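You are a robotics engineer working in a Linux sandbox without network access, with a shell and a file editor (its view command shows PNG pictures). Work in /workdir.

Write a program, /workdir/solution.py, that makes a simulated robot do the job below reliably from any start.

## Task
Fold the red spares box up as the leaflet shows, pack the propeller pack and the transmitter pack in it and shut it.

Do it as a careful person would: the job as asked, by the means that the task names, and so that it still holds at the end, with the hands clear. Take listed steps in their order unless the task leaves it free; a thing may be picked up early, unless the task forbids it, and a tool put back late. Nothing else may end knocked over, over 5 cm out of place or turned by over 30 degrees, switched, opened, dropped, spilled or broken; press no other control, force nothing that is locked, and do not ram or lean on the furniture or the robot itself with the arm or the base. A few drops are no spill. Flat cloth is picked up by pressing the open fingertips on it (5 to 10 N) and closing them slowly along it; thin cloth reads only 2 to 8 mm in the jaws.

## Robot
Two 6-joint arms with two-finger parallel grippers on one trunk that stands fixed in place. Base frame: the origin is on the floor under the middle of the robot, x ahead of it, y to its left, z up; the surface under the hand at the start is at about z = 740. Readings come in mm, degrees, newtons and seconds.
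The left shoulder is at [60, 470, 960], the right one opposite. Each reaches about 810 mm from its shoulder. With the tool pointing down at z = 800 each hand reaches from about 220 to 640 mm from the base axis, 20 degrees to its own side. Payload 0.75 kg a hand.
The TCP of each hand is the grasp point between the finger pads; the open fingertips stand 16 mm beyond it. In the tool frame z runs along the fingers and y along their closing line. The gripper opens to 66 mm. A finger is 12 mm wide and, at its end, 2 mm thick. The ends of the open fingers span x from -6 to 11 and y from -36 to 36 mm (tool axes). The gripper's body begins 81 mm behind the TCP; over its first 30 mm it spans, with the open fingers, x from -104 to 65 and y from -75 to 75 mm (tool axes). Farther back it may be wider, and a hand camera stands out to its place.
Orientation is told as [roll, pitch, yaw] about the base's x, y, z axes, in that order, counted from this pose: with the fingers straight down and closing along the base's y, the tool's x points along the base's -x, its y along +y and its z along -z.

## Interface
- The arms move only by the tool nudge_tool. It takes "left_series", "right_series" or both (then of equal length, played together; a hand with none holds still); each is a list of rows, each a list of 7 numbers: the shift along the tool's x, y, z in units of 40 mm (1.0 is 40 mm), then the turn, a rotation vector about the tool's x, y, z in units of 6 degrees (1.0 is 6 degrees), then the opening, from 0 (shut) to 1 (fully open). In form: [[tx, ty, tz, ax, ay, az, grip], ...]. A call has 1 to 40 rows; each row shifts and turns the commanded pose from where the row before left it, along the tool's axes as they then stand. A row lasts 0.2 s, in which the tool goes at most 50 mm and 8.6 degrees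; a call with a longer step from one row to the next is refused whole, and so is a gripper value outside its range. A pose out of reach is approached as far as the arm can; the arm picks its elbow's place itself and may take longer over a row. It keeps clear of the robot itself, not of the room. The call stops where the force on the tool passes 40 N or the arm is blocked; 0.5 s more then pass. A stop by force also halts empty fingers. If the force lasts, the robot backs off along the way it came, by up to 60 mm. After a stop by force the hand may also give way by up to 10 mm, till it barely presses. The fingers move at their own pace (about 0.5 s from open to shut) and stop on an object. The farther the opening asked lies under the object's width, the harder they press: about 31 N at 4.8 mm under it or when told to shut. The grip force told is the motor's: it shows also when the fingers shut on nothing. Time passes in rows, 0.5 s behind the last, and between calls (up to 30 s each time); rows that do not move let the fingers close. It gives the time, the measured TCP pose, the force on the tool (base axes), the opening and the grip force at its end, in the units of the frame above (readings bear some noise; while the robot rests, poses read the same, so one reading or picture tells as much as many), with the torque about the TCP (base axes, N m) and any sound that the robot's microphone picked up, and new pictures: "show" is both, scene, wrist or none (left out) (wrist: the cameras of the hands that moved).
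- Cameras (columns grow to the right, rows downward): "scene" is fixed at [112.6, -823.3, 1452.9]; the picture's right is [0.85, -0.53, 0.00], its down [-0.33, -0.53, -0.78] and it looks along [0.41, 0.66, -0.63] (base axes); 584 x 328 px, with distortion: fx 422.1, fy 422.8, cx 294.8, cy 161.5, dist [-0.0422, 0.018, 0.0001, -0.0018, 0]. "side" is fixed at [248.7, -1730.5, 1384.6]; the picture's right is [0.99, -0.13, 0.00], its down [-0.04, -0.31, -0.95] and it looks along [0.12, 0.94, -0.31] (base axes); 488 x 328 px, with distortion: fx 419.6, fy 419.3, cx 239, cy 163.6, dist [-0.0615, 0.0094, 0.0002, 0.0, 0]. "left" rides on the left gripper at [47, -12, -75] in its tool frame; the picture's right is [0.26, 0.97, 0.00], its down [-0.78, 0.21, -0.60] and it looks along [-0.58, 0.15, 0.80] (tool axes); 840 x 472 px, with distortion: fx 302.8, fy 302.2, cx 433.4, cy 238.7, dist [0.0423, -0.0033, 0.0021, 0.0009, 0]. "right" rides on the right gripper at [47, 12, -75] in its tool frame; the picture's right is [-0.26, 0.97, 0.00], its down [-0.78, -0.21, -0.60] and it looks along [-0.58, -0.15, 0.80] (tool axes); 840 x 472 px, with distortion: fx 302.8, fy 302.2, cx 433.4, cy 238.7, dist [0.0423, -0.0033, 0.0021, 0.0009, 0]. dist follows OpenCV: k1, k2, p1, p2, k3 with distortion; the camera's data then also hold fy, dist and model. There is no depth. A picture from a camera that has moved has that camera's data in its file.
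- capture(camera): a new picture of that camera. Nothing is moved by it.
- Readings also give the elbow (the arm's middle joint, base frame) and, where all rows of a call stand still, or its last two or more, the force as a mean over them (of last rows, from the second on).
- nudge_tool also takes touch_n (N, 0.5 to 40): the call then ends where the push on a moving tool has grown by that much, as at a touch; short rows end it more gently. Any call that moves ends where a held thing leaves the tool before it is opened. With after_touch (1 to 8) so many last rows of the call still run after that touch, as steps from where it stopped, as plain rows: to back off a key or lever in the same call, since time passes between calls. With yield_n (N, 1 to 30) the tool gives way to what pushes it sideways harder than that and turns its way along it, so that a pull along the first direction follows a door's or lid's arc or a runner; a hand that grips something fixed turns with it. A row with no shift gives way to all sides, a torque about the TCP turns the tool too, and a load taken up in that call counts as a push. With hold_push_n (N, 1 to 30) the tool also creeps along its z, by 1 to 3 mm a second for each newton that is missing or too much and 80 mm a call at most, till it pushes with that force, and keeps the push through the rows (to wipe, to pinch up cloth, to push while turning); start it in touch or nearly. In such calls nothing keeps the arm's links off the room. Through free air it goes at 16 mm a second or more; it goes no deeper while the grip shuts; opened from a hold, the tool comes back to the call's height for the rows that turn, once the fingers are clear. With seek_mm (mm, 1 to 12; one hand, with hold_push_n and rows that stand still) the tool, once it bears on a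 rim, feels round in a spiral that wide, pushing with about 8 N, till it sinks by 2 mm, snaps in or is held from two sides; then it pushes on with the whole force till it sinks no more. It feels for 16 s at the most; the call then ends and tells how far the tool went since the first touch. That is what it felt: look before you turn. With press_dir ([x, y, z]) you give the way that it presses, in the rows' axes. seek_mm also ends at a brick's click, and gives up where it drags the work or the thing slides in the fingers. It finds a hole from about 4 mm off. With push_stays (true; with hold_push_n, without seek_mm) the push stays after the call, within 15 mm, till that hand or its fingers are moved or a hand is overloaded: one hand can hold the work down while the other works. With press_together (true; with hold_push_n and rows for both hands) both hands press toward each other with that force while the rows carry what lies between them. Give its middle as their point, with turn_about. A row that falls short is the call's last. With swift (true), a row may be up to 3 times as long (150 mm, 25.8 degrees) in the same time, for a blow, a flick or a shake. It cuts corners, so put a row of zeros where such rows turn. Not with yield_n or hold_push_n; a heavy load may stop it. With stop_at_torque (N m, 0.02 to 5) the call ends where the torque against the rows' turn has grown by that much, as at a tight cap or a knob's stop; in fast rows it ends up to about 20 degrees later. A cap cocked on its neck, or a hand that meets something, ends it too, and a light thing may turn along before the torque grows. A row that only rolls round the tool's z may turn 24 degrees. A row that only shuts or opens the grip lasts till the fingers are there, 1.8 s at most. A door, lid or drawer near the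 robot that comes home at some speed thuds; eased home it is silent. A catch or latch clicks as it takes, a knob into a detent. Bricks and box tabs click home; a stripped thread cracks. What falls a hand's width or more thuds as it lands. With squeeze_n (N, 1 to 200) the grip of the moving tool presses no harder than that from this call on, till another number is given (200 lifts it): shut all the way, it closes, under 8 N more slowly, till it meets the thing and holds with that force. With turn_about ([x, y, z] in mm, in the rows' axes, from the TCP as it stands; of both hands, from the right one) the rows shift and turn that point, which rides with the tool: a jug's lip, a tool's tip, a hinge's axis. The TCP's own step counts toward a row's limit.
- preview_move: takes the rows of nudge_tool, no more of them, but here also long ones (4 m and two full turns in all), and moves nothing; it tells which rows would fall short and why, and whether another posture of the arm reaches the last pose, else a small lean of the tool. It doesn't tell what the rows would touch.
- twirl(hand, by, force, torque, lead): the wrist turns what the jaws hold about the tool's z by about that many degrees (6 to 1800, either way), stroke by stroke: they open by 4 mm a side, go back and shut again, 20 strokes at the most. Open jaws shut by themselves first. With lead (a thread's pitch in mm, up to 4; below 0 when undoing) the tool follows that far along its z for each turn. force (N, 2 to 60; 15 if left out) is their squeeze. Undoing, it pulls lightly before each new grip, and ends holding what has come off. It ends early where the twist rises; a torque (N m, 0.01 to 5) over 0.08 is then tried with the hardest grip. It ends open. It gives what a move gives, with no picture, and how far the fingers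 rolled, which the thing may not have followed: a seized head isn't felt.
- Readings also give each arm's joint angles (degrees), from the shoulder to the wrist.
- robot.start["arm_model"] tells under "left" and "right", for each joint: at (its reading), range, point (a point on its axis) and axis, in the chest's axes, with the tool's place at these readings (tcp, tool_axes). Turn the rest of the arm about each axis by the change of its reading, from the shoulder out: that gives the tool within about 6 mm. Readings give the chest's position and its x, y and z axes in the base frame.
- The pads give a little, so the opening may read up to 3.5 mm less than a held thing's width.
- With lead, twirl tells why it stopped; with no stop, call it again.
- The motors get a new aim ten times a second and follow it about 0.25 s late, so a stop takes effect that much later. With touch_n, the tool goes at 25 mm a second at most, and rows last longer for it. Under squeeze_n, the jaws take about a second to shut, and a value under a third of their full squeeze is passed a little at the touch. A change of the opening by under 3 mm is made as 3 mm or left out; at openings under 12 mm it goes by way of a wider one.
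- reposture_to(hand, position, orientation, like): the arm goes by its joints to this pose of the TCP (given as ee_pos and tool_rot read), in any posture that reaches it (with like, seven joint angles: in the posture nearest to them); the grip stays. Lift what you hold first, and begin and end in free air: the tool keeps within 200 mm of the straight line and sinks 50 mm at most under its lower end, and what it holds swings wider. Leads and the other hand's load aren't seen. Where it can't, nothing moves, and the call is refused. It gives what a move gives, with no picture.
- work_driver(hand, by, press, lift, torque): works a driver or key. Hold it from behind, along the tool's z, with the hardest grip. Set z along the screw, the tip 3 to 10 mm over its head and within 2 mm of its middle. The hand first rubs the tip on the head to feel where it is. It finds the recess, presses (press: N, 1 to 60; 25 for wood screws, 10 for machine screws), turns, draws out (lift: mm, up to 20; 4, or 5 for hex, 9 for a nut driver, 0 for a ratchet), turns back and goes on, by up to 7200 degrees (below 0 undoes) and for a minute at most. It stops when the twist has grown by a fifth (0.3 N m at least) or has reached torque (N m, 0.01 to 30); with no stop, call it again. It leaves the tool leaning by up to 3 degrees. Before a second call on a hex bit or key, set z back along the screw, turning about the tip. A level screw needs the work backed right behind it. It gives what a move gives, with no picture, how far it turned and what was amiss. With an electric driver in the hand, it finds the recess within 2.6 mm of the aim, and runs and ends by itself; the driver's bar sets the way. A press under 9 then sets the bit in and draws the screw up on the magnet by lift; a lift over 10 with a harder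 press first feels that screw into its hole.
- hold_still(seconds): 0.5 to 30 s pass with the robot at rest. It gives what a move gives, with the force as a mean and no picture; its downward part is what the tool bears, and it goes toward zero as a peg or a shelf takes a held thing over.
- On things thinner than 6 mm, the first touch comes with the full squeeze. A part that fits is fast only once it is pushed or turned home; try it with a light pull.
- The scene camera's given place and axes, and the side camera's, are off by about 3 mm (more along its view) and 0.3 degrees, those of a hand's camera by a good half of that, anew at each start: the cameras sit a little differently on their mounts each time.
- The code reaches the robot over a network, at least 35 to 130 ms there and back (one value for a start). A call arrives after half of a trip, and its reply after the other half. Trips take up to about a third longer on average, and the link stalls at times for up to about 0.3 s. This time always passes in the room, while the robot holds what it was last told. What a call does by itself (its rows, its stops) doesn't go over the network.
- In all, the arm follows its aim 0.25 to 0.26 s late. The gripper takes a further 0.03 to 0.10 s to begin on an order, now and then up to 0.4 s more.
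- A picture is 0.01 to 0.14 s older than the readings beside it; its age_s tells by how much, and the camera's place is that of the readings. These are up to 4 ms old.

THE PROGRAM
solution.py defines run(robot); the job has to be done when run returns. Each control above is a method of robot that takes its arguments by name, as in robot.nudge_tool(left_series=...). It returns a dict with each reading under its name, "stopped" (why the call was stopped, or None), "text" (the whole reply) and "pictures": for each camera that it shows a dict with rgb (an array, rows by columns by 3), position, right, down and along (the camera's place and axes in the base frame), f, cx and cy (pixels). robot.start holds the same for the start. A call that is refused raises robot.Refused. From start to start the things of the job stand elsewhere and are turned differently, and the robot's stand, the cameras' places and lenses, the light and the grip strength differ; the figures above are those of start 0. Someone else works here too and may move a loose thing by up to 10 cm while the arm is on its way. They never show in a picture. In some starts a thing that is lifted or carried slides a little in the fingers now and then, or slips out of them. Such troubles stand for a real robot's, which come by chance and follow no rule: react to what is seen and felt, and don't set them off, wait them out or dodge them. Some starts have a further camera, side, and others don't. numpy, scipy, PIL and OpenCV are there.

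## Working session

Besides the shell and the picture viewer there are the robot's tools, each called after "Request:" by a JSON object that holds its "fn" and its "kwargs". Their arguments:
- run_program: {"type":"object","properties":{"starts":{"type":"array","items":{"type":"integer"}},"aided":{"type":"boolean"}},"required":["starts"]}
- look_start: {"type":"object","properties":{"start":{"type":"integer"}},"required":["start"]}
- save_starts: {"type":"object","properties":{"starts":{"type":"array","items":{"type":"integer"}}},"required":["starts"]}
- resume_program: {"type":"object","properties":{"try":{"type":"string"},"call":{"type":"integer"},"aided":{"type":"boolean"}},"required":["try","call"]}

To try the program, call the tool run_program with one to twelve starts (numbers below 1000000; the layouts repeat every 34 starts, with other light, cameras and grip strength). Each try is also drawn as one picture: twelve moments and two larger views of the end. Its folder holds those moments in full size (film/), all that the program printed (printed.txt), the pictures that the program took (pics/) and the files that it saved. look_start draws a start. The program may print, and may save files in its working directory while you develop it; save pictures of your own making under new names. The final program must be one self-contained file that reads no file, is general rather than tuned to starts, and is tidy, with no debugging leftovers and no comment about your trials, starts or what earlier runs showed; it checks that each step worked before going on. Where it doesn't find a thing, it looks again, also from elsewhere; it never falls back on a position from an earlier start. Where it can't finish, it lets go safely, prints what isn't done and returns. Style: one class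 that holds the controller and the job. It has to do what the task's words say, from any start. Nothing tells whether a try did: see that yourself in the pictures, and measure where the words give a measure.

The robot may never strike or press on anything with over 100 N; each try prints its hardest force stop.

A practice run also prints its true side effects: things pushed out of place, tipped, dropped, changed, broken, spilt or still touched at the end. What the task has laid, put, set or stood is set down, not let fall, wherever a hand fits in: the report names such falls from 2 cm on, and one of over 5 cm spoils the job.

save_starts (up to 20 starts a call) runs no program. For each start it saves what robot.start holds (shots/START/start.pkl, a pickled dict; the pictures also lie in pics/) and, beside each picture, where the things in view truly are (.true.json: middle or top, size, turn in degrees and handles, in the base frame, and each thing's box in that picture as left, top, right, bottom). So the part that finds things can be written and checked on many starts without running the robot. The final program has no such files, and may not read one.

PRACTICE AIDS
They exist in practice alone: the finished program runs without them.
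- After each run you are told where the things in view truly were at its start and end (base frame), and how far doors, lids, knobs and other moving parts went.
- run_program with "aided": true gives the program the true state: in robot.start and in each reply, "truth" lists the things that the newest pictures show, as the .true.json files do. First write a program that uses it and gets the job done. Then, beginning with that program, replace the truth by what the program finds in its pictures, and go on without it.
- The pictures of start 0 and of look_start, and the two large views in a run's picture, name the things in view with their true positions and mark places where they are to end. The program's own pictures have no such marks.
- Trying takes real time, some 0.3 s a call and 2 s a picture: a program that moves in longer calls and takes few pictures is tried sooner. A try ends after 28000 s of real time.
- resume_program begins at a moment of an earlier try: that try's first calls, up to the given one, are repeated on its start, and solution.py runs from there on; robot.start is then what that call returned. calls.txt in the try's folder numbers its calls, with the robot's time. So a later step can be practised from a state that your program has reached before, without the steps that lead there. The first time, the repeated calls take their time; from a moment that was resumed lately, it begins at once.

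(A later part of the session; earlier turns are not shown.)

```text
truly, at the end (base frame, mm): red spares box middle [383.0, 89.0, 741.0], turned -179.0 degrees; propeller pack middle [383.0, 115.0, 752.0], turned 2.0 degrees; red spares box inside top [383.0, 87.0, 743.0], turned -179.0 degrees; transmitter pack middle [384.0, 53.0, 752.0], turned -179.0 degrees; red spares box wall top middle [382.0, 167.0, 793.0], turned to 81.0 degrees (shut 90.0, open 0.0); red spares box front wall middle [381.0, 171.0, 767.0], turned to 89.5 degrees (shut 90.0, open 0.0); red spares box right front ear middle [324.0, 166.0, 767.0], turned to 89.6 degrees (shut 90.0, open 0.0); red spares box inner wall middle [382.0, 164.0, 768.0], turned to 98.1 degrees (shut 90.0, open 0.0); red spares box lid flap middle [382.0, 159.0, 767.0], turned to 85.9 degrees (shut 90.0, open 0.0); red spares box left front ear middle [439.0, 169.0, 767.0], turned to 89.6 degrees (shut 90.0, open 0.0); red spares box lid middle [383.0, 82.0, 790.0], turned to 93.9 degrees (shut 90.0, open 0.0); red spares box right lid wing middle [301.0, 83.0, 771.0], turned to 89.6 degrees (shut 90.0, open 0.0); red spares box right side middle [297.0, 87.0, 767.0], turned to 89.6 degrees (shut 90.0, open 0.0); red spares box left lid wing middle [463.0, 86.0, 771.0], turned to 96.8 degrees (shut 90.0, open 0.0); red spares box left side middle [470.0, 91.0, 767.0], turned to 89.8 degrees (shut 90.0, open 0.0); red spares box right back ear middle [327.0, 9.0, 767.0], turned to 89.6 degrees (shut 90.0, open 0.0)
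truly, parts that move: red spares box right side turns from 90 (shut) to 0 (open) degrees: 0 at the start, 0 to 152.8 on the way, 89.6 at the end; red spares box back wall turns from 90 (shut) to 0 (open) degrees: -0 at the start, -1.3 to 90.5 on the way, 87.7 at the end; red spares box right back ear turns from 90 (shut) to 0 (open) degrees: 0 at the start, -52.3 to 156.4 on the way, 89.6 at the end; red spares box front wall turns from 90 (shut) to 0 (open) degrees: -0 at the start, -0.2 to 90.6 on the way, 89.5 at the end; red spares box right front ear turns from 90 (shut) to 0 (open) degrees: -0 at the start, -52.3 to 151.7 on the way, 89.6 at the end; red spares box left side turns from 90 (shut) to 0 (open) degrees: 0 at the start, 0 to 154 on the way, 89.8 at the end; red spares box wall top turns from 90 (shut) to 0 (open) degrees: -0 at the start, -0.2 to 97.3 on the way, 81 at the end; red spares box left back ear turns from 90 (shut) to 0 (open) degrees: 0 at the start, -55.8 to 157.4 on the way, 89.5 at the end
Done: find the blank.
Done: lay the packs aside.
Done: bring the blank within reach.
Done: fold the far side.
Done: fold the near side.
Done: fold the back ears.
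Done: fold the front ears.
Done: fold and lock the front wall.
Done: fold the far wing.
Done: fold the near wing.
Done: fold the flap.
Done: check the back ears.
Done: fold the back wall.
Done: pack the propeller pack.
Done: pack the transmitter pack.
Done: shut the lid.
The box is folded, packed and shut.

start 1030: the program ran to its end; ended at 1882 s after 865 calls; force stops 0; side effects: none; picture: runs/080_start1030/film.png
truly, at the start (base frame, mm): red spares box middle [341.0, -106.0, 741.0], turned 168.0 degrees; propeller pack middle [345.0, 147.0, 749.0], turned -172.0 degrees; red spares box inside top [340.0, -108.0, 743.0], turned 168.0 degrees; transmitter pack middle [516.0, 169.0, 749.0], turned 66.0 degrees; red spares box back wall middle [318.0, -211.0, 741.0], turned to -0.0 degrees (shut 90.0, open 0.0); red spares box left back ear middle [428.0, -234.0, 741.0], turned to 0.0 degrees (shut 90.0, open 0.0); red spares box inner wall middle [375.0, 55.0, 741.0], turned to -0.0 degrees (shut 90.0, open 0.0); red spares box left side middle [450.0, -130.0, 741.0], turned to 0.0 degrees (shut 90.0, open 0.0); red spares box wall top middle [369.0, 27.0, 741.0], turned to -0.0 degrees (shut 90.0, open 0.0); red spares box front wall middle [363.0, -1.0, 741.0], turned to -0.0 degrees (shut 90.0, open 0.0); red spares box lid middle [297.0, -311.0, 741.0], turned to -0.0 degrees (shut 90.0, open 0.0); red spares box left lid wing middle [396.0, -335.0, 741.0], turned to 0.0 degrees (shut 90.0, open 0.0); red spares box right back ear middle [209.0, -188.0, 741.0], turned to 0.0 degrees (shut 90.0, open 0.0); red spares box left front ear middle [473.0, -24.0, 741.0], turned to -0.0 degrees (shut 90.0, open 0.0); red spares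 box right front ear middle [253.0, 22.0, 741.0], turned to -0.0 degrees (shut 90.0, open 0.0); red spares box right side middle [231.0, -83.0, 741.0], turned to -0.0 degrees (shut 90.0, open 0.0)
truly, at the end (base frame, mm): red spares box middle [385.0, 88.0, 741.0], turned -179.0 degrees; propeller pack middle [387.0, 114.0, 752.0], turned -179.0 degrees; red spares box inside top [385.0, 87.0, 743.0], turned -179.0 degrees; transmitter pack middle [387.0, 51.0, 752.0], turned 0.0 degrees; red spares box wall top middle [385.0, 167.0, 793.0], turned to 81.3 degrees (shut 90.0, open 0.0); red spares box right front ear middle [327.0, 166.0, 767.0], turned to 89.6 degrees (shut 90.0, open 0.0); red spares box front wall middle [385.0, 170.0, 767.0], turned to 89.5 degrees (shut 90.0, open 0.0); red spares box inner wall middle [385.0, 163.0, 768.0], turned to 97.8 degrees (shut 90.0, open 0.0); red spares box lid flap middle [385.0, 159.0, 769.0], turned to 86.5 degrees (shut 90.0, open 0.0); red spares box left front ear middle [442.0, 167.0, 767.0], turned to 89.6 degrees (shut 90.0, open 0.0); red spares box lid middle [386.0, 81.0, 791.0], turned to 93.3 degrees (shut 90.0, open 0.0); red spares box right lid wing middle [303.0, 83.0, 772.0], turned to 89.9 degrees (shut 90.0, open 0.0); red spares box right side middle [299.0, 88.0, 767.0], turned to 89.7 degrees (shut 90.0, open 0.0); red spares box left lid wing middle [465.0, 85.0, 772.0], turned to 97.8 degrees (shut 90.0, open 0.0); red spares box left side middle [472.0, 89.0, 767.0], turned to 89.9 degrees (shut 90.0, open 0.0); red spares box right back ear middle [328.0, 9.0, 767.0], turned to 89.5 degrees (shut 90.0, open 0.0)
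truly, parts that move: red spares box back wall turns from 90 (shut) to 0 (open) degrees: -0 at the start, -1.3 to 90.5 on the way, 87.6 at the end; red spares box left back ear turns from 90 (shut) to 0 (open) degrees: 0 at the start, -45.7 to 156 on the way, 89.5 at the end; red spares box inner wall turns from 90 (shut) to 0 (open) degrees: -0 at the start, -0.2 to 108.8 on the way, 97.8 at the end; red spares box left side turns from 90 (shut) to 0 (open) degrees: 0 at the start, 0 to 151.1 on the way, 89.9 at the end; red spares box wall top turns from 90 (shut) to 0 (open) degrees: -0 at the start, -0.1 to 97.1 on the way, 81.3 at the end; red spares box front wall turns from 90 (shut) to 0 (open) degrees: -0 at the start, -0.6 to 90.6 on the way, 89.5 at the end; red spares box lid turns from 90 (shut) to 0 (open) degrees: -0 at the start, -1.1 to 93.3 on the way, 93.3 at the end; red spares box left lid wing turns from 90 (shut) to 0 (open) degrees: 0 at the start, 0 to 166.5 on the way, 97.8 at the end
Done: find the blank.
Done: lay the packs aside.
Done: bring the blank within reach.
Done: fold the far side.
Done: fold the near side.
Done: fold the back ears.
Done: fold the front ears.
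Done: fold and lock the front wall.
Done: fold the far wing.
Done: fold the near wing.
Done: fold the flap.
Done: check the back ears.
Done: fold the back wall.
Done: pack the propeller pack.
Done: pack the transmitter pack.
Done: shut the lid.
The box is folded, packed and shut.

start 1031: the program ran to its end; ended at 2086 s after 962 calls; force stops 0; side effects: none; picture: runs/080_start1031/film.png
truly, at the start (base frame, mm): red spares box middle [455.0, -167.0, 741.0], turned -159.0 degrees; propeller pack middle [332.0, 204.0, 749.0], turned -63.0 degrees; red spares box inside top [455.0, -168.0, 743.0], turned -159.0 degrees; transmitter pack middle [450.0, 106.0, 749.0], turned 51.0 degrees; red spares box right front ear middle [312.0, -106.0, 741.0], turned to -0.0 degrees (shut 90.0, open 0.0); red spares box right side middle [350.0, -207.0, 741.0], turned to 0.0 degrees (shut 90.0, open 0.0); red spares box front wall middle [416.0, -66.0, 741.0], turned to -0.0 degrees (shut 90.0, open 0.0); red spares box wall top middle [406.0, -40.0, 741.0], turned to -0.0 degrees (shut 90.0, open 0.0); red spares box right back ear middle [388.0, -306.0, 741.0], turned to 0.0 degrees (shut 90.0, open 0.0); red spares box inner wall middle [396.0, -13.0, 741.0], turned to -0.0 degrees (shut 90.0, open 0.0); red spares box back wall middle [493.0, -267.0, 741.0], turned to -0.0 degrees (shut 90.0, open 0.0); red spares box left front ear middle [521.0, -26.0, 741.0], turned to -0.0 degrees (shut 90.0, open 0.0); red spares box left side middle [559.0, -126.0, 741.0], turned to 0.0 degrees (shut 90.0, open 0.0); red spares box right lid wing middle [436.0, -401.0, 741.0], turned to 0.0 degrees (shut 90.0, open 0.0); red spares box left back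 ear middle [597.0, -226.0, 741.0], turned to 0.0 degrees (shut 90.0, open 0.0); red spares box lid middle [530.0, -362.0, 741.0], turned to 0.0 degrees (shut 90.0, open 0.0)
truly, at the end (base frame, mm): red spares box middle [392.0, 82.0, 741.0], turned -179.0 degrees; propeller pack middle [391.0, 106.0, 752.0], turned 0.0 degrees; red spares box inside top [392.0, 80.0, 743.0], turned -179.0 degrees; transmitter pack middle [393.0, 46.0, 752.0], turned 1.0 degrees; red spares box wall top middle [391.0, 160.0, 793.0], turned to 88.5 degrees (shut 90.0, open 0.0); red spares box right front ear middle [333.0, 160.0, 767.0], turned to 89.6 degrees (shut 90.0, open 0.0); red spares box front wall middle [391.0, 164.0, 767.0], turned to 89.4 degrees (shut 90.0, open 0.0); red spares box inner wall middle [391.0, 157.0, 768.0], turned to 90.7 degrees (shut 90.0, open 0.0); red spares box lid flap middle [391.0, 152.0, 768.0], turned to 86.3 degrees (shut 90.0, open 0.0); red spares box left front ear middle [448.0, 161.0, 767.0], turned to 89.6 degrees (shut 90.0, open 0.0); red spares box lid middle [392.0, 75.0, 791.0], turned to 93.5 degrees (shut 90.0, open 0.0); red spares box right lid wing middle [310.0, 77.0, 771.0], turned to 90.3 degrees (shut 90.0, open 0.0); red spares box right side middle [305.0, 81.0, 767.0], turned to 89.4 degrees (shut 90.0, open 0.0); red spares box left lid wing middle [471.0, 79.0, 771.0], turned to 97.2 degrees (shut 90.0, open 0.0); red spares box left side middle [478.0, 83.0, 767.0], turned to 89.4 degrees (shut 90.0, open 0.0); red spares box right back ear middle [334.0, 3.0, 767.0], turned to 89.4 degrees (shut 90.0, open 0.0)
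truly, parts that move: red spares box right front ear turns from 90 (shut) to 0 (open) degrees: -0 at the start, -37.6 to 151.4 on the way, 89.6 at the end; red spares box right side turns from 90 (shut) to 0 (open) degrees: 0 at the start, 0 to 149 on the way, 89.4 at the end; red spares box front wall turns from 90 (shut) to 0 (open) degrees: -0 at the start, -0.4 to 90.5 on the way, 89.4 at the end; red spares box wall top turns from 90 (shut) to 0 (open) degrees: -0 at the start, -0.2 to 97.1 on the way, 88.5 at the end; red spares box right back ear turns from 90 (shut) to 0 (open) degrees: 0 at the start, -37.6 to 156.5 on the way, 89.4 at the end; red spares box inner wall turns from 90 (shut) to 0 (open) degrees: -0 at the start, -0.4 to 108.3 on the way, 90.7 at the end; red spares box back wall turns from 90 (shut) to 0 (open) degrees: -0 at the start, -1.3 to 90.5 on the way, 87.6 at the end; red spares box left front ear turns from 90 (shut) to 0 (open) degrees: -0 at the start, -49 to 151 on the way, 89.6 at the end
Done: find the blank.
Done: lay the packs aside.
Done: bring the blank within reach.
Done: fold the far side.
Done: fold the near side.
Done: fold the back ears.
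Done: fold the front ears.
Done: fold and lock the front wall.
Done: fold the far wing.
Done: fold the near wing.
Done: fold the flap.
Done: check the back ears.
Done: fold the back wall.
Done: pack the propeller pack.
Done: pack the transmitter pack.
Done: shut the lid.
The box is folded, packed and shut.
```

```bash
cd /workdir && cmp solution.py runs/080_start1020/solution.py && echo same; ls runs | tail -15; ls runs/080_start1025; wc -l solution.py; grep -n -i -E "truth|open\(|pickle|imwrite|start [0-9]" solution.py
```

```text
same
077_start67
078_start62
079_start45
080_start1020
080_start1021
080_start1022
080_start1023
080_start1024
080_start1025
080_start1026
080_start1027
080_start1028
080_start1029
080_start1030
080_start1031
calls.txt
film
film.png
pics
printed.txt
solution.py
1551 solution.py
```

View /workdir/runs/080_start1025/film.png

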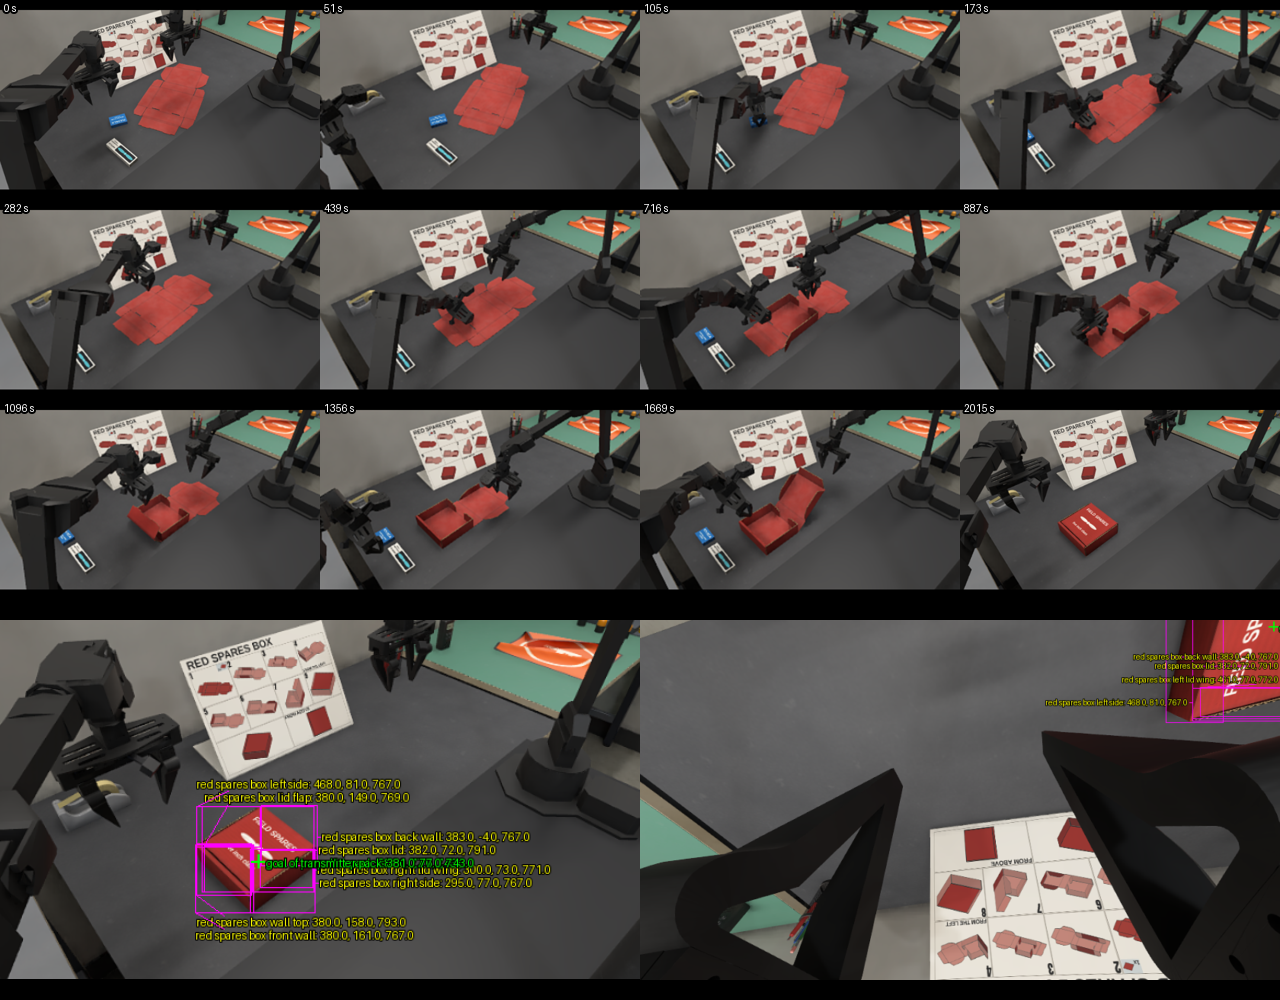

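Request:
{"fn": "run_program", "kwargs": {"starts": [1032,1033,1034,1035,1036,1037,1038,1039,1040,1041,1042,1043]}}

```text
start 1032: the program ran to its end; ended at 2080 s after 948 calls; force stops 0; side effects: none; picture: runs/081_start1032/film.png
truly, at the start (base frame, mm): red spares box middle [446.0, -74.0, 741.0], turned 172.0 degrees; propeller pack middle [309.0, 161.0, 749.0], turned 103.0 degrees; red spares box inside top [445.0, -76.0, 743.0], turned 172.0 degrees; transmitter pack middle [410.0, 247.0, 749.0], turned 24.0 degrees; red spares box inner wall middle [469.0, 89.0, 741.0], turned to -0.0 degrees (shut 90.0, open 0.0); red spares box right front ear middle [350.0, 48.0, 741.0], turned to -0.0 degrees (shut 90.0, open 0.0); red spares box wall top middle [465.0, 61.0, 741.0], turned to -0.0 degrees (shut 90.0, open 0.0); red spares box front wall middle [461.0, 32.0, 741.0], turned to -0.0 degrees (shut 90.0, open 0.0); red spares box right side middle [335.0, -58.0, 741.0], turned to 0.0 degrees (shut 90.0, open 0.0); red spares box right back ear middle [320.0, -164.0, 741.0], turned to 0.0 degrees (shut 90.0, open 0.0); red spares box left front ear middle [572.0, 17.0, 741.0], turned to -0.0 degrees (shut 90.0, open 0.0); red spares box back wall middle [431.0, -180.0, 741.0], turned to -0.0 degrees (shut 90.0, open 0.0); red spares box right lid wing middle [315.0, -270.0, 741.0], turned to 0.0 degrees (shut 90.0, open 0.0); red spares box lid middle [416.0, -281.0, 741.0], turned to 0.0 degrees (shut 90.0, open 0.0); red spares box left side middle [557.0, -90.0, 741.0], turned to 0.0 degrees (shut 90.0, open 0.0); red spares box left back ear middle [542.0, -195.0, 741.0], turned to 0.0 degrees (shut 90.0, open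 0.0)
truly, at the end (base frame, mm): red spares box middle [383.0, 88.0, 741.0], turned -179.0 degrees; propeller pack middle [380.0, 113.0, 752.0], turned -179.0 degrees; red spares box inside top [384.0, 87.0, 743.0], turned -179.0 degrees; transmitter pack middle [384.0, 51.0, 752.0], turned 1.0 degrees; red spares box wall top middle [382.0, 167.0, 793.0], turned to 89.9 degrees (shut 90.0, open 0.0); red spares box right front ear middle [325.0, 166.0, 767.0], turned to 89.6 degrees (shut 90.0, open 0.0); red spares box front wall middle [382.0, 170.0, 767.0], turned to 89.4 degrees (shut 90.0, open 0.0); red spares box inner wall middle [382.0, 163.0, 767.0], turned to 89.3 degrees (shut 90.0, open 0.0); red spares box lid flap middle [382.0, 159.0, 766.0], turned to 85.5 degrees (shut 90.0, open 0.0); red spares box left front ear middle [439.0, 168.0, 767.0], turned to 89.6 degrees (shut 90.0, open 0.0); red spares box lid middle [384.0, 81.0, 790.0], turned to 94.3 degrees (shut 90.0, open 0.0); red spares box right lid wing middle [301.0, 82.0, 770.0], turned to 89.8 degrees (shut 90.0, open 0.0); red spares box right side middle [297.0, 87.0, 767.0], turned to 89.7 degrees (shut 90.0, open 0.0); red spares box left lid wing middle [464.0, 85.0, 770.0], turned to 95.5 degrees (shut 90.0, open 0.0); red spares box left side middle [470.0, 90.0, 767.0], turned to 89.7 degrees (shut 90.0, open 0.0); red spares box right back ear middle [327.0, 9.0, 767.0], turned to 89.5 degrees (shut 90.0, open 0.0)
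truly, parts that move: red spares box inner wall turns from 90 (shut) to 0 (open) degrees: -0 at the start, -0.4 to 109.5 on the way, 89.3 at the end; red spares box right front ear turns from 90 (shut) to 0 (open) degrees: -0 at the start, -53 to 151.4 on the way, 89.6 at the end; red spares box wall top turns from 90 (shut) to 0 (open) degrees: -0 at the start, -0.1 to 97.4 on the way, 89.9 at the end; red spares box front wall turns from 90 (shut) to 0 (open) degrees: -0 at the start, -0.3 to 90.6 on the way, 89.4 at the end; red spares box right side turns from 90 (shut) to 0 (open) degrees: 0 at the start, 0 to 153.1 on the way, 89.7 at the end; red spares box right back ear turns from 90 (shut) to 0 (open) degrees: 0 at the start, -53 to 156.5 on the way, 89.5 at the end; red spares box left front ear turns from 90 (shut) to 0 (open) degrees: -0 at the start, -47.7 to 151 on the way, 89.6 at the end; red spares box back wall turns from 90 (shut) to 0 (open) degrees: -0 at the start, -1.4 to 90.5 on the way, 87.7 at the end
Done: find the blank.
Done: lay the packs aside.
Done: bring the blank within reach.
Done: fold the far side.
Done: fold the near side.
Done: fold the back ears.
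Done: fold the front ears.
Done: fold and lock the front wall.
Done: fold the far wing.
Done: fold the near wing.
Done: fold the flap.
Done: check the back ears.
Done: fold the back wall.
Done: pack the propeller pack.
Done: pack the transmitter pack.
Done: shut the lid.
The box is folded, packed and shut.

start 1033: the program ran to its end; ended at 1853 s after 847 calls; force stops 0; side effects: none; picture: runs/081_start1033/film.png
truly, at the start (base frame, mm): red spares box middle [464.0, 21.0, 741.0], turned 179.0 degrees; propeller pack middle [343.0, 286.0, 749.0], turned 35.0 degrees; red spares box inside top [464.0, 19.0, 743.0], turned 179.0 degrees; transmitter pack middle [496.0, 297.0, 749.0], turned -170.0 degrees; red spares box right back ear middle [351.0, -84.0, 741.0], turned to 0.0 degrees (shut 90.0, open 0.0); red spares box right side middle [352.0, 23.0, 741.0], turned to 0.0 degrees (shut 90.0, open 0.0); red spares box back wall middle [463.0, -86.0, 741.0], turned to -0.0 degrees (shut 90.0, open 0.0); red spares box right lid wing middle [359.0, -190.0, 741.0], turned to 0.0 degrees (shut 90.0, open 0.0); red spares box inner wall middle [467.0, 186.0, 741.0], turned to -0.0 degrees (shut 90.0, open 0.0); red spares box right front ear middle [354.0, 131.0, 741.0], turned to -0.0 degrees (shut 90.0, open 0.0); red spares box lid middle [461.0, -188.0, 741.0], turned to 0.0 degrees (shut 90.0, open 0.0); red spares box wall top middle [467.0, 157.0, 741.0], turned to -0.0 degrees (shut 90.0, open 0.0); red spares box front wall middle [466.0, 128.0, 741.0], turned to -0.0 degrees (shut 90.0, open 0.0); red spares box left back ear middle [575.0, -88.0, 741.0], turned to 0.0 degrees (shut 90.0, open 0.0); red spares box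 left side middle [577.0, 19.0, 741.0], turned to 0.0 degrees (shut 90.0, open 0.0); red spares box left lid wing middle [562.0, -193.0, 741.0], turned to 0.0 degrees (shut 90.0, open 0.0)
truly, at the end (base frame, mm): red spares box middle [380.0, 83.0, 741.0], turned -179.0 degrees; propeller pack middle [380.0, 107.0, 752.0], turned 1.0 degrees; red spares box inside top [380.0, 82.0, 743.0], turned -179.0 degrees; transmitter pack middle [383.0, 45.0, 752.0], turned -179.0 degrees; red spares box wall top middle [379.0, 162.0, 793.0], turned to 80.8 degrees (shut 90.0, open 0.0); red spares box lid flap middle [379.0, 153.0, 774.0], turned to 87.9 degrees (shut 90.0, open 0.0); red spares box right front ear middle [321.0, 161.0, 767.0], turned to 89.6 degrees (shut 90.0, open 0.0); red spares box front wall middle [378.0, 165.0, 767.0], turned to 89.5 degrees (shut 90.0, open 0.0); red spares box inner wall middle [379.0, 158.0, 768.0], turned to 98.3 degrees (shut 90.0, open 0.0); red spares box left front ear middle [436.0, 163.0, 767.0], turned to 89.6 degrees (shut 90.0, open 0.0); red spares box lid middle [380.0, 76.0, 794.0], turned to 91.7 degrees (shut 90.0, open 0.0); red spares box right lid wing middle [298.0, 78.0, 774.0], turned to 89.6 degrees (shut 90.0, open 0.0); red spares box right side middle [293.0, 82.0, 767.0], turned to 89.7 degrees (shut 90.0, open 0.0); red spares box left lid wing middle [460.0, 81.0, 774.0], turned to 95.7 degrees (shut 90.0, open 0.0); red spares box left side middle [466.0, 85.0, 767.0], turned to 90.0 degrees (shut 90.0, open 0.0); red spares box right back ear middle [323.0, 4.0, 767.0], turned to 89.4 degrees (shut 90.0, open 0.0)
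truly, parts that move: red spares box right back ear turns from 90 (shut) to 0 (open) degrees: 0 at the start, -37.7 to 155.8 on the way, 89.4 at the end; red spares box right side turns from 90 (shut) to 0 (open) degrees: 0 at the start, 0 to 149 on the way, 89.7 at the end; red spares box back wall turns from 90 (shut) to 0 (open) degrees: -0 at the start, -1.3 to 90.5 on the way, 87.5 at the end; red spares box right lid wing turns from 90 (shut) to 0 (open) degrees: 0 at the start, 0 to 162.4 on the way, 89.6 at the end; red spares box inner wall turns from 90 (shut) to 0 (open) degrees: -0 at the start, -0.1 to 108.9 on the way, 98.3 at the end; red spares box right front ear turns from 90 (shut) to 0 (open) degrees: -0 at the start, -37.7 to 152 on the way, 89.6 at the end; red spares box lid turns from 90 (shut) to 0 (open) degrees: 0 at the start, -1.2 to 91.7 on the way, 91.7 at the end; red spares box wall top turns from 90 (shut) to 0 (open) degrees: -0 at the start, -0.2 to 97.1 on the way, 80.8 at the end
Done: find the blank.
Done: lay the packs aside.
Done: bring the blank within reach.
Done: fold the far side.
Done: fold the near side.
Done: fold the back ears.
Done: fold the front ears.
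Done: fold and lock the front wall.
Done: fold the far wing.
Done: fold the near wing.
Done: fold the flap.
Done: check the back ears.
Done: fold the back wall.
Done: pack the propeller pack.
Done: pack the transmitter pack.
Done: shut the lid.
The box is folded, packed and shut.

start 1034: the program ran to its end; ended at 1890 s after 841 calls; force stops 0; side effects: none; picture: runs/081_start1034/film.png
truly, at the start (base frame, mm): red spares box middle [369.0, -49.0, 741.0], turned -176.0 degrees; propeller pack middle [397.0, 247.0, 749.0], turned 138.0 degrees; red spares box inside top [369.0, -51.0, 743.0], turned -176.0 degrees; transmitter pack middle [582.0, 200.0, 749.0], turned 108.0 degrees; red spares box back wall middle [376.0, -156.0, 741.0], turned to -0.0 degrees (shut 90.0, open 0.0); red spares box right back ear middle [265.0, -163.0, 741.0], turned to 0.0 degrees (shut 90.0, open 0.0); red spares box right side middle [257.0, -57.0, 741.0], turned to -0.0 degrees (shut 90.0, open 0.0); red spares box lid middle [384.0, -258.0, 741.0], turned to 0.0 degrees (shut 90.0, open 0.0); red spares box left back ear middle [488.0, -147.0, 741.0], turned to 0.0 degrees (shut 90.0, open 0.0); red spares box right lid wing middle [282.0, -268.0, 741.0], turned to 0.0 degrees (shut 90.0, open 0.0); red spares box inner wall middle [357.0, 115.0, 741.0], turned to -0.0 degrees (shut 90.0, open 0.0); red spares box left side middle [480.0, -41.0, 741.0], turned to 0.0 degrees (shut 90.0, open 0.0); red spares box wall top middle [359.0, 87.0, 741.0], turned to -0.0 degrees (shut 90.0, open 0.0); red spares box front wall middle [361.0, 58.0, 741.0], turned to -0.0 degrees (shut 90.0, open 0.0); red spares box right front ear middle [249.0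, 50.0, 741.0], turned to -0.0 degrees (shut 90.0, open 0.0); red spares box left lid wing middle [485.0, -253.0, 741.0], turned to 0.0 degrees (shut 90.0, open 0.0)
truly, at the end (base frame, mm): red spares box middle [385.0, 73.0, 741.0], turned -179.0 degrees; propeller pack middle [385.0, 99.0, 752.0], turned -179.0 degrees; red spares box inside top [385.0, 71.0, 743.0], turned -179.0 degrees; transmitter pack middle [388.0, 36.0, 752.0], turned -179.0 degrees; red spares box wall top middle [384.0, 151.0, 793.0], turned to 82.2 degrees (shut 90.0, open 0.0); red spares box front wall middle [384.0, 155.0, 767.0], turned to 89.5 degrees (shut 90.0, open 0.0); red spares box right front ear middle [327.0, 150.0, 767.0], turned to 89.6 degrees (shut 90.0, open 0.0); red spares box inner wall middle [384.0, 147.0, 768.0], turned to 96.9 degrees (shut 90.0, open 0.0); red spares box lid flap middle [384.0, 143.0, 768.0], turned to 86.0 degrees (shut 90.0, open 0.0); red spares box left front ear middle [441.0, 152.0, 767.0], turned to 89.6 degrees (shut 90.0, open 0.0); red spares box lid middle [385.0, 66.0, 791.0], turned to 93.8 degrees (shut 90.0, open 0.0); red spares box right lid wing middle [303.0, 67.0, 771.0], turned to 89.8 degrees (shut 90.0, open 0.0); red spares box right side middle [299.0, 72.0, 767.0], turned to 89.5 degrees (shut 90.0, open 0.0); red spares box left lid wing middle [466.0, 70.0, 771.0], turned to 94.6 degrees (shut 90.0, open 0.0); red spares box left side middle [472.0, 74.0, 767.0], turned to 90.0 degrees (shut 90.0, open 0.0); red spares box back wall middle [386.0, -10.0, 767.0], turned to 87.6 degrees (shut 90.0, open 0.0)
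truly, parts that move: red spares box back wall turns from 90 (shut) to 0 (open) degrees: -0 at the start, -1.2 to 90.5 on the way, 87.6 at the end; red spares box right back ear turns from 90 (shut) to 0 (open) degrees: 0 at the start, -31.2 to 156 on the way, 89.4 at the end; red spares box right side turns from 90 (shut) to 0 (open) degrees: -0 at the start, -0 to 147.6 on the way, 89.5 at the end; red spares box lid turns from 90 (shut) to 0 (open) degrees: 0 at the start, -1.1 to 93.8 on the way, 93.8 at the end; red spares box left back ear turns from 90 (shut) to 0 (open) degrees: 0 at the start, -59.5 to 156.4 on the way, 89.5 at the end; red spares box right lid wing turns from 90 (shut) to 0 (open) degrees: 0 at the start, 0 to 159.3 on the way, 89.8 at the end; red spares box inner wall turns from 90 (shut) to 0 (open) degrees: -0 at the start, -0.1 to 108.5 on the way, 96.9 at the end; red spares box left side turns from 90 (shut) to 0 (open) degrees: 0 at the start, 0 to 155.1 on the way, 90 at the end
Done: find the blank.
Done: lay the packs aside.
Done: bring the blank within reach.
Done: fold the far side.
Done: fold the near side.
Done: fold the back ears.
Done: fold the front ears.
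Done: fold and lock the front wall.
Done: fold the far wing.
Done: fold the near wing.
Done: fold the flap.
Done: check the back ears.
Done: fold the back wall.
Done: pack the propeller pack.
Done: pack the transmitter pack.
Done: shut the lid.
The box is folded, packed and shut.

start 1035: the program ran to its end; ended at 2494 s after 1117 calls; force stops 1, the hardest at 40 N; side effects: none; picture: runs/081_start1035/film.png
truly, at the start (base frame, mm): red spares box middle [329.0, -73.0, 741.0], turned 144.0 degrees; propeller pack middle [356.0, 269.0, 749.0], turned -176.0 degrees; red spares box inside top [328.0, -74.0, 743.0], turned 144.0 degrees; transmitter pack middle [537.0, 142.0, 749.0], turned 128.0 degrees; red spares box left side middle [420.0, -138.0, 741.0], turned to -0.0 degrees (shut 90.0, open 0.0); red spares box front wall middle [391.0, 14.0, 741.0], turned to -0.0 degrees (shut 90.0, open 0.0); red spares box back wall middle [266.0, -160.0, 741.0], turned to -0.0 degrees (shut 90.0, open 0.0); red spares box right side middle [238.0, -8.0, 741.0], turned to 0.0 degrees (shut 90.0, open 0.0); red spares box wall top middle [408.0, 38.0, 741.0], turned to -0.0 degrees (shut 90.0, open 0.0); red spares box left front ear middle [482.0, -51.0, 741.0], turned to -0.0 degrees (shut 90.0, open 0.0); red spares box left back ear middle [358.0, -225.0, 741.0], turned to 0.0 degrees (shut 90.0, open 0.0); red spares box inner wall middle [425.0, 61.0, 741.0], turned to -0.0 degrees (shut 90.0, open 0.0); red spares box right front ear middle [300.0, 80.0, 741.0], turned to -0.0 degrees (shut 90.0, open 0.0); red spares box right back ear middle [176.0, -95.0, 741.0], turned to 0.0 degrees (shut 90.0, open 0.0); red spares box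 lid middle [207.0, -243.0, 741.0], turned to -0.0 degrees (shut 90.0, open 0.0); red spares box left lid wing middle [288.0, -305.0, 741.0], turned to 0.0 degrees (shut 90.0, open 0.0)
truly, at the end (base frame, mm): red spares box middle [385.0, 82.0, 741.0], turned -178.0 degrees; propeller pack middle [385.0, 108.0, 752.0], turned -179.0 degrees; red spares box inside top [385.0, 81.0, 743.0], turned -178.0 degrees; transmitter pack middle [386.0, 46.0, 752.0], turned -178.0 degrees; red spares box wall top middle [383.0, 161.0, 793.0], turned to 81.1 degrees (shut 90.0, open 0.0); red spares box right front ear middle [325.0, 159.0, 767.0], turned to 89.6 degrees (shut 90.0, open 0.0); red spares box front wall middle [382.0, 164.0, 767.0], turned to 89.5 degrees (shut 90.0, open 0.0); red spares box lid flap middle [383.0, 153.0, 771.0], turned to 87.0 degrees (shut 90.0, open 0.0); red spares box inner wall middle [383.0, 157.0, 768.0], turned to 98.0 degrees (shut 90.0, open 0.0); red spares box left front ear middle [440.0, 163.0, 767.0], turned to 89.6 degrees (shut 90.0, open 0.0); red spares box lid middle [385.0, 75.0, 792.0], turned to 92.7 degrees (shut 90.0, open 0.0); red spares box right lid wing middle [303.0, 76.0, 772.0], turned to 90.5 degrees (shut 90.0, open 0.0); red spares box right side middle [298.0, 80.0, 767.0], turned to 89.6 degrees (shut 90.0, open 0.0); red spares box left lid wing middle [464.0, 81.0, 773.0], turned to 97.2 degrees (shut 90.0, open 0.0); red spares box left side middle [471.0, 85.0, 767.0], turned to 89.8 degrees (shut 90.0, open 0.0); leaflet middle [646.0, -195.0, 873.0], turned -99.0 degrees
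truly, parts that move: red spares box left side turns from 90 (shut) to 0 (open) degrees: -0 at the start, -0 to 151.3 on the way, 89.8 at the end; red spares box front wall turns from 90 (shut) to 0 (open) degrees: -0 at the start, -0.2 to 90.6 on the way, 89.5 at the end; red spares box back wall turns from 90 (shut) to 0 (open) degrees: -0 at the start, -0.6 to 90.5 on the way, 87.6 at the end; red spares box right side turns from 90 (shut) to 0 (open) degrees: 0 at the start, 0 to 151.6 on the way, 89.6 at the end; red spares box wall top turns from 90 (shut) to 0 (open) degrees: -0 at the start, -0.4 to 95.4 on the way, 81.1 at the end; red spares box left front ear turns from 90 (shut) to 0 (open) degrees: -0 at the start, -46.6 to 150.9 on the way, 89.6 at the end; red spares box left back ear turns from 90 (shut) to 0 (open) degrees: 0 at the start, -46.5 to 155.3 on the way, 89.5 at the end; red spares box inner wall turns from 90 (shut) to 0 (open) degrees: -0 at the start, -0.1 to 109.4 on the way, 98 at the end
Done: find the blank.
Setback in "lay the packs aside": stopped in row 5 (left hand): the held thing left the tool; the commanded pose is now the measured one
Done: lay the packs aside.
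Done: bring the blank within reach.
Done: fold the far side.
Done: fold the near side.
Done: fold the back ears.
Done: fold the front ears.
Setback in "fold and lock the front wall": stopped in row 4 (left hand): the force on the tool passed its limit at 40 N (the readings are from after the stop); the commanded pose is now the measured one
While letting go: left hand out of reach, approached as far as the arm can: row 9 (row 9: joint 5 at its end (1 is at the shoulder); short by 19.0 mm and 0.0 degrees)
Done: fold and lock the front wall.
Done: fold the far wing.
Done: fold the near wing.
Done: fold the flap.
Done: check the back ears.
Done: fold the back wall.
Done: pack the propeller pack.
Done: pack the transmitter pack.
Done: shut the lid.
The box is folded, packed and shut.

start 1036: the program ran to its end; ended at 2009 s after 905 calls; force stops 0; side effects: none; picture: runs/081_start1036/film.png
truly, at the start (base frame, mm): red spares box middle [368.0, -221.0, 741.0], turned 173.0 degrees; propeller pack middle [316.0, 164.0, 749.0], turned 95.0 degrees; red spares box inside top [368.0, -223.0, 743.0], turned 173.0 degrees; transmitter pack middle [487.0, 165.0, 749.0], turned 66.0 degrees; red spares box inner wall middle [389.0, -58.0, 741.0], turned to -0.0 degrees (shut 90.0, open 0.0); red spares box wall top middle [386.0, -86.0, 741.0], turned to -0.0 degrees (shut 90.0, open 0.0); red spares box right front ear middle [271.0, -100.0, 741.0], turned to -0.0 degrees (shut 90.0, open 0.0); red spares box front wall middle [382.0, -114.0, 741.0], turned to -0.0 degrees (shut 90.0, open 0.0); red spares box back wall middle [354.0, -327.0, 741.0], turned to -0.0 degrees (shut 90.0, open 0.0); red spares box right side middle [257.0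, -207.0, 741.0], turned to 0.0 degrees (shut 90.0, open 0.0); red spares box left front ear middle [493.0, -129.0, 741.0], turned to -0.0 degrees (shut 90.0, open 0.0); red spares box right back ear middle [243.0, -312.0, 741.0], turned to 0.0 degrees (shut 90.0, open 0.0); red spares box left side middle [479.0, -235.0, 741.0], turned to 0.0 degrees (shut 90.0, open 0.0); red spares box left back ear middle [466.0, -341.0, 741.0], turned to 0.0 degrees (shut 90.0, open 0.0); red spares box lid middle [341.0, -428.0, 741.0], turned to 0.0 degrees (shut 90.0, open 0.0); red spares box right lid wing middle [240.0, -419.0, 741.0], turned to 0.0 degrees (shut 90.0, open 0.0)
truly, at the end (base frame, mm): red spares box middle [381.0, 79.0, 741.0], turned -179.0 degrees; propeller pack middle [383.0, 102.0, 752.0], turned -180.0 degrees; red spares box inside top [381.0, 78.0, 743.0], turned -179.0 degrees; transmitter pack middle [383.0, 41.0, 752.0], turned 1.0 degrees; red spares box wall top middle [381.0, 158.0, 793.0], turned to 82.8 degrees (shut 90.0, open 0.0); red spares box right front ear middle [323.0, 157.0, 767.0], turned to 89.6 degrees (shut 90.0, open 0.0); red spares box front wall middle [381.0, 161.0, 767.0], turned to 89.5 degrees (shut 90.0, open 0.0); red spares box inner wall middle [381.0, 154.0, 768.0], turned to 96.4 degrees (shut 90.0, open 0.0); red spares box lid flap middle [381.0, 150.0, 768.0], turned to 86.2 degrees (shut 90.0, open 0.0); red spares box left front ear middle [438.0, 158.0, 767.0], turned to 89.6 degrees (shut 90.0, open 0.0); red spares box lid middle [381.0, 72.0, 791.0], turned to 93.6 degrees (shut 90.0, open 0.0); red spares box right lid wing middle [299.0, 74.0, 771.0], turned to 89.9 degrees (shut 90.0, open 0.0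); red spares box right side middle [295.0, 78.0, 767.0], turned to 89.9 degrees (shut 90.0, open 0.0); red spares box left lid wing middle [461.0, 76.0, 771.0], turned to 97.1 degrees (shut 90.0, open 0.0); red spares box left side middle [468.0, 80.0, 767.0], turned to 90.1 degrees (shut 90.0, open 0.0); red spares box right back ear middle [324.0, 0.0, 767.0], turned to 89.5 degrees (shut 90.0, open 0.0)
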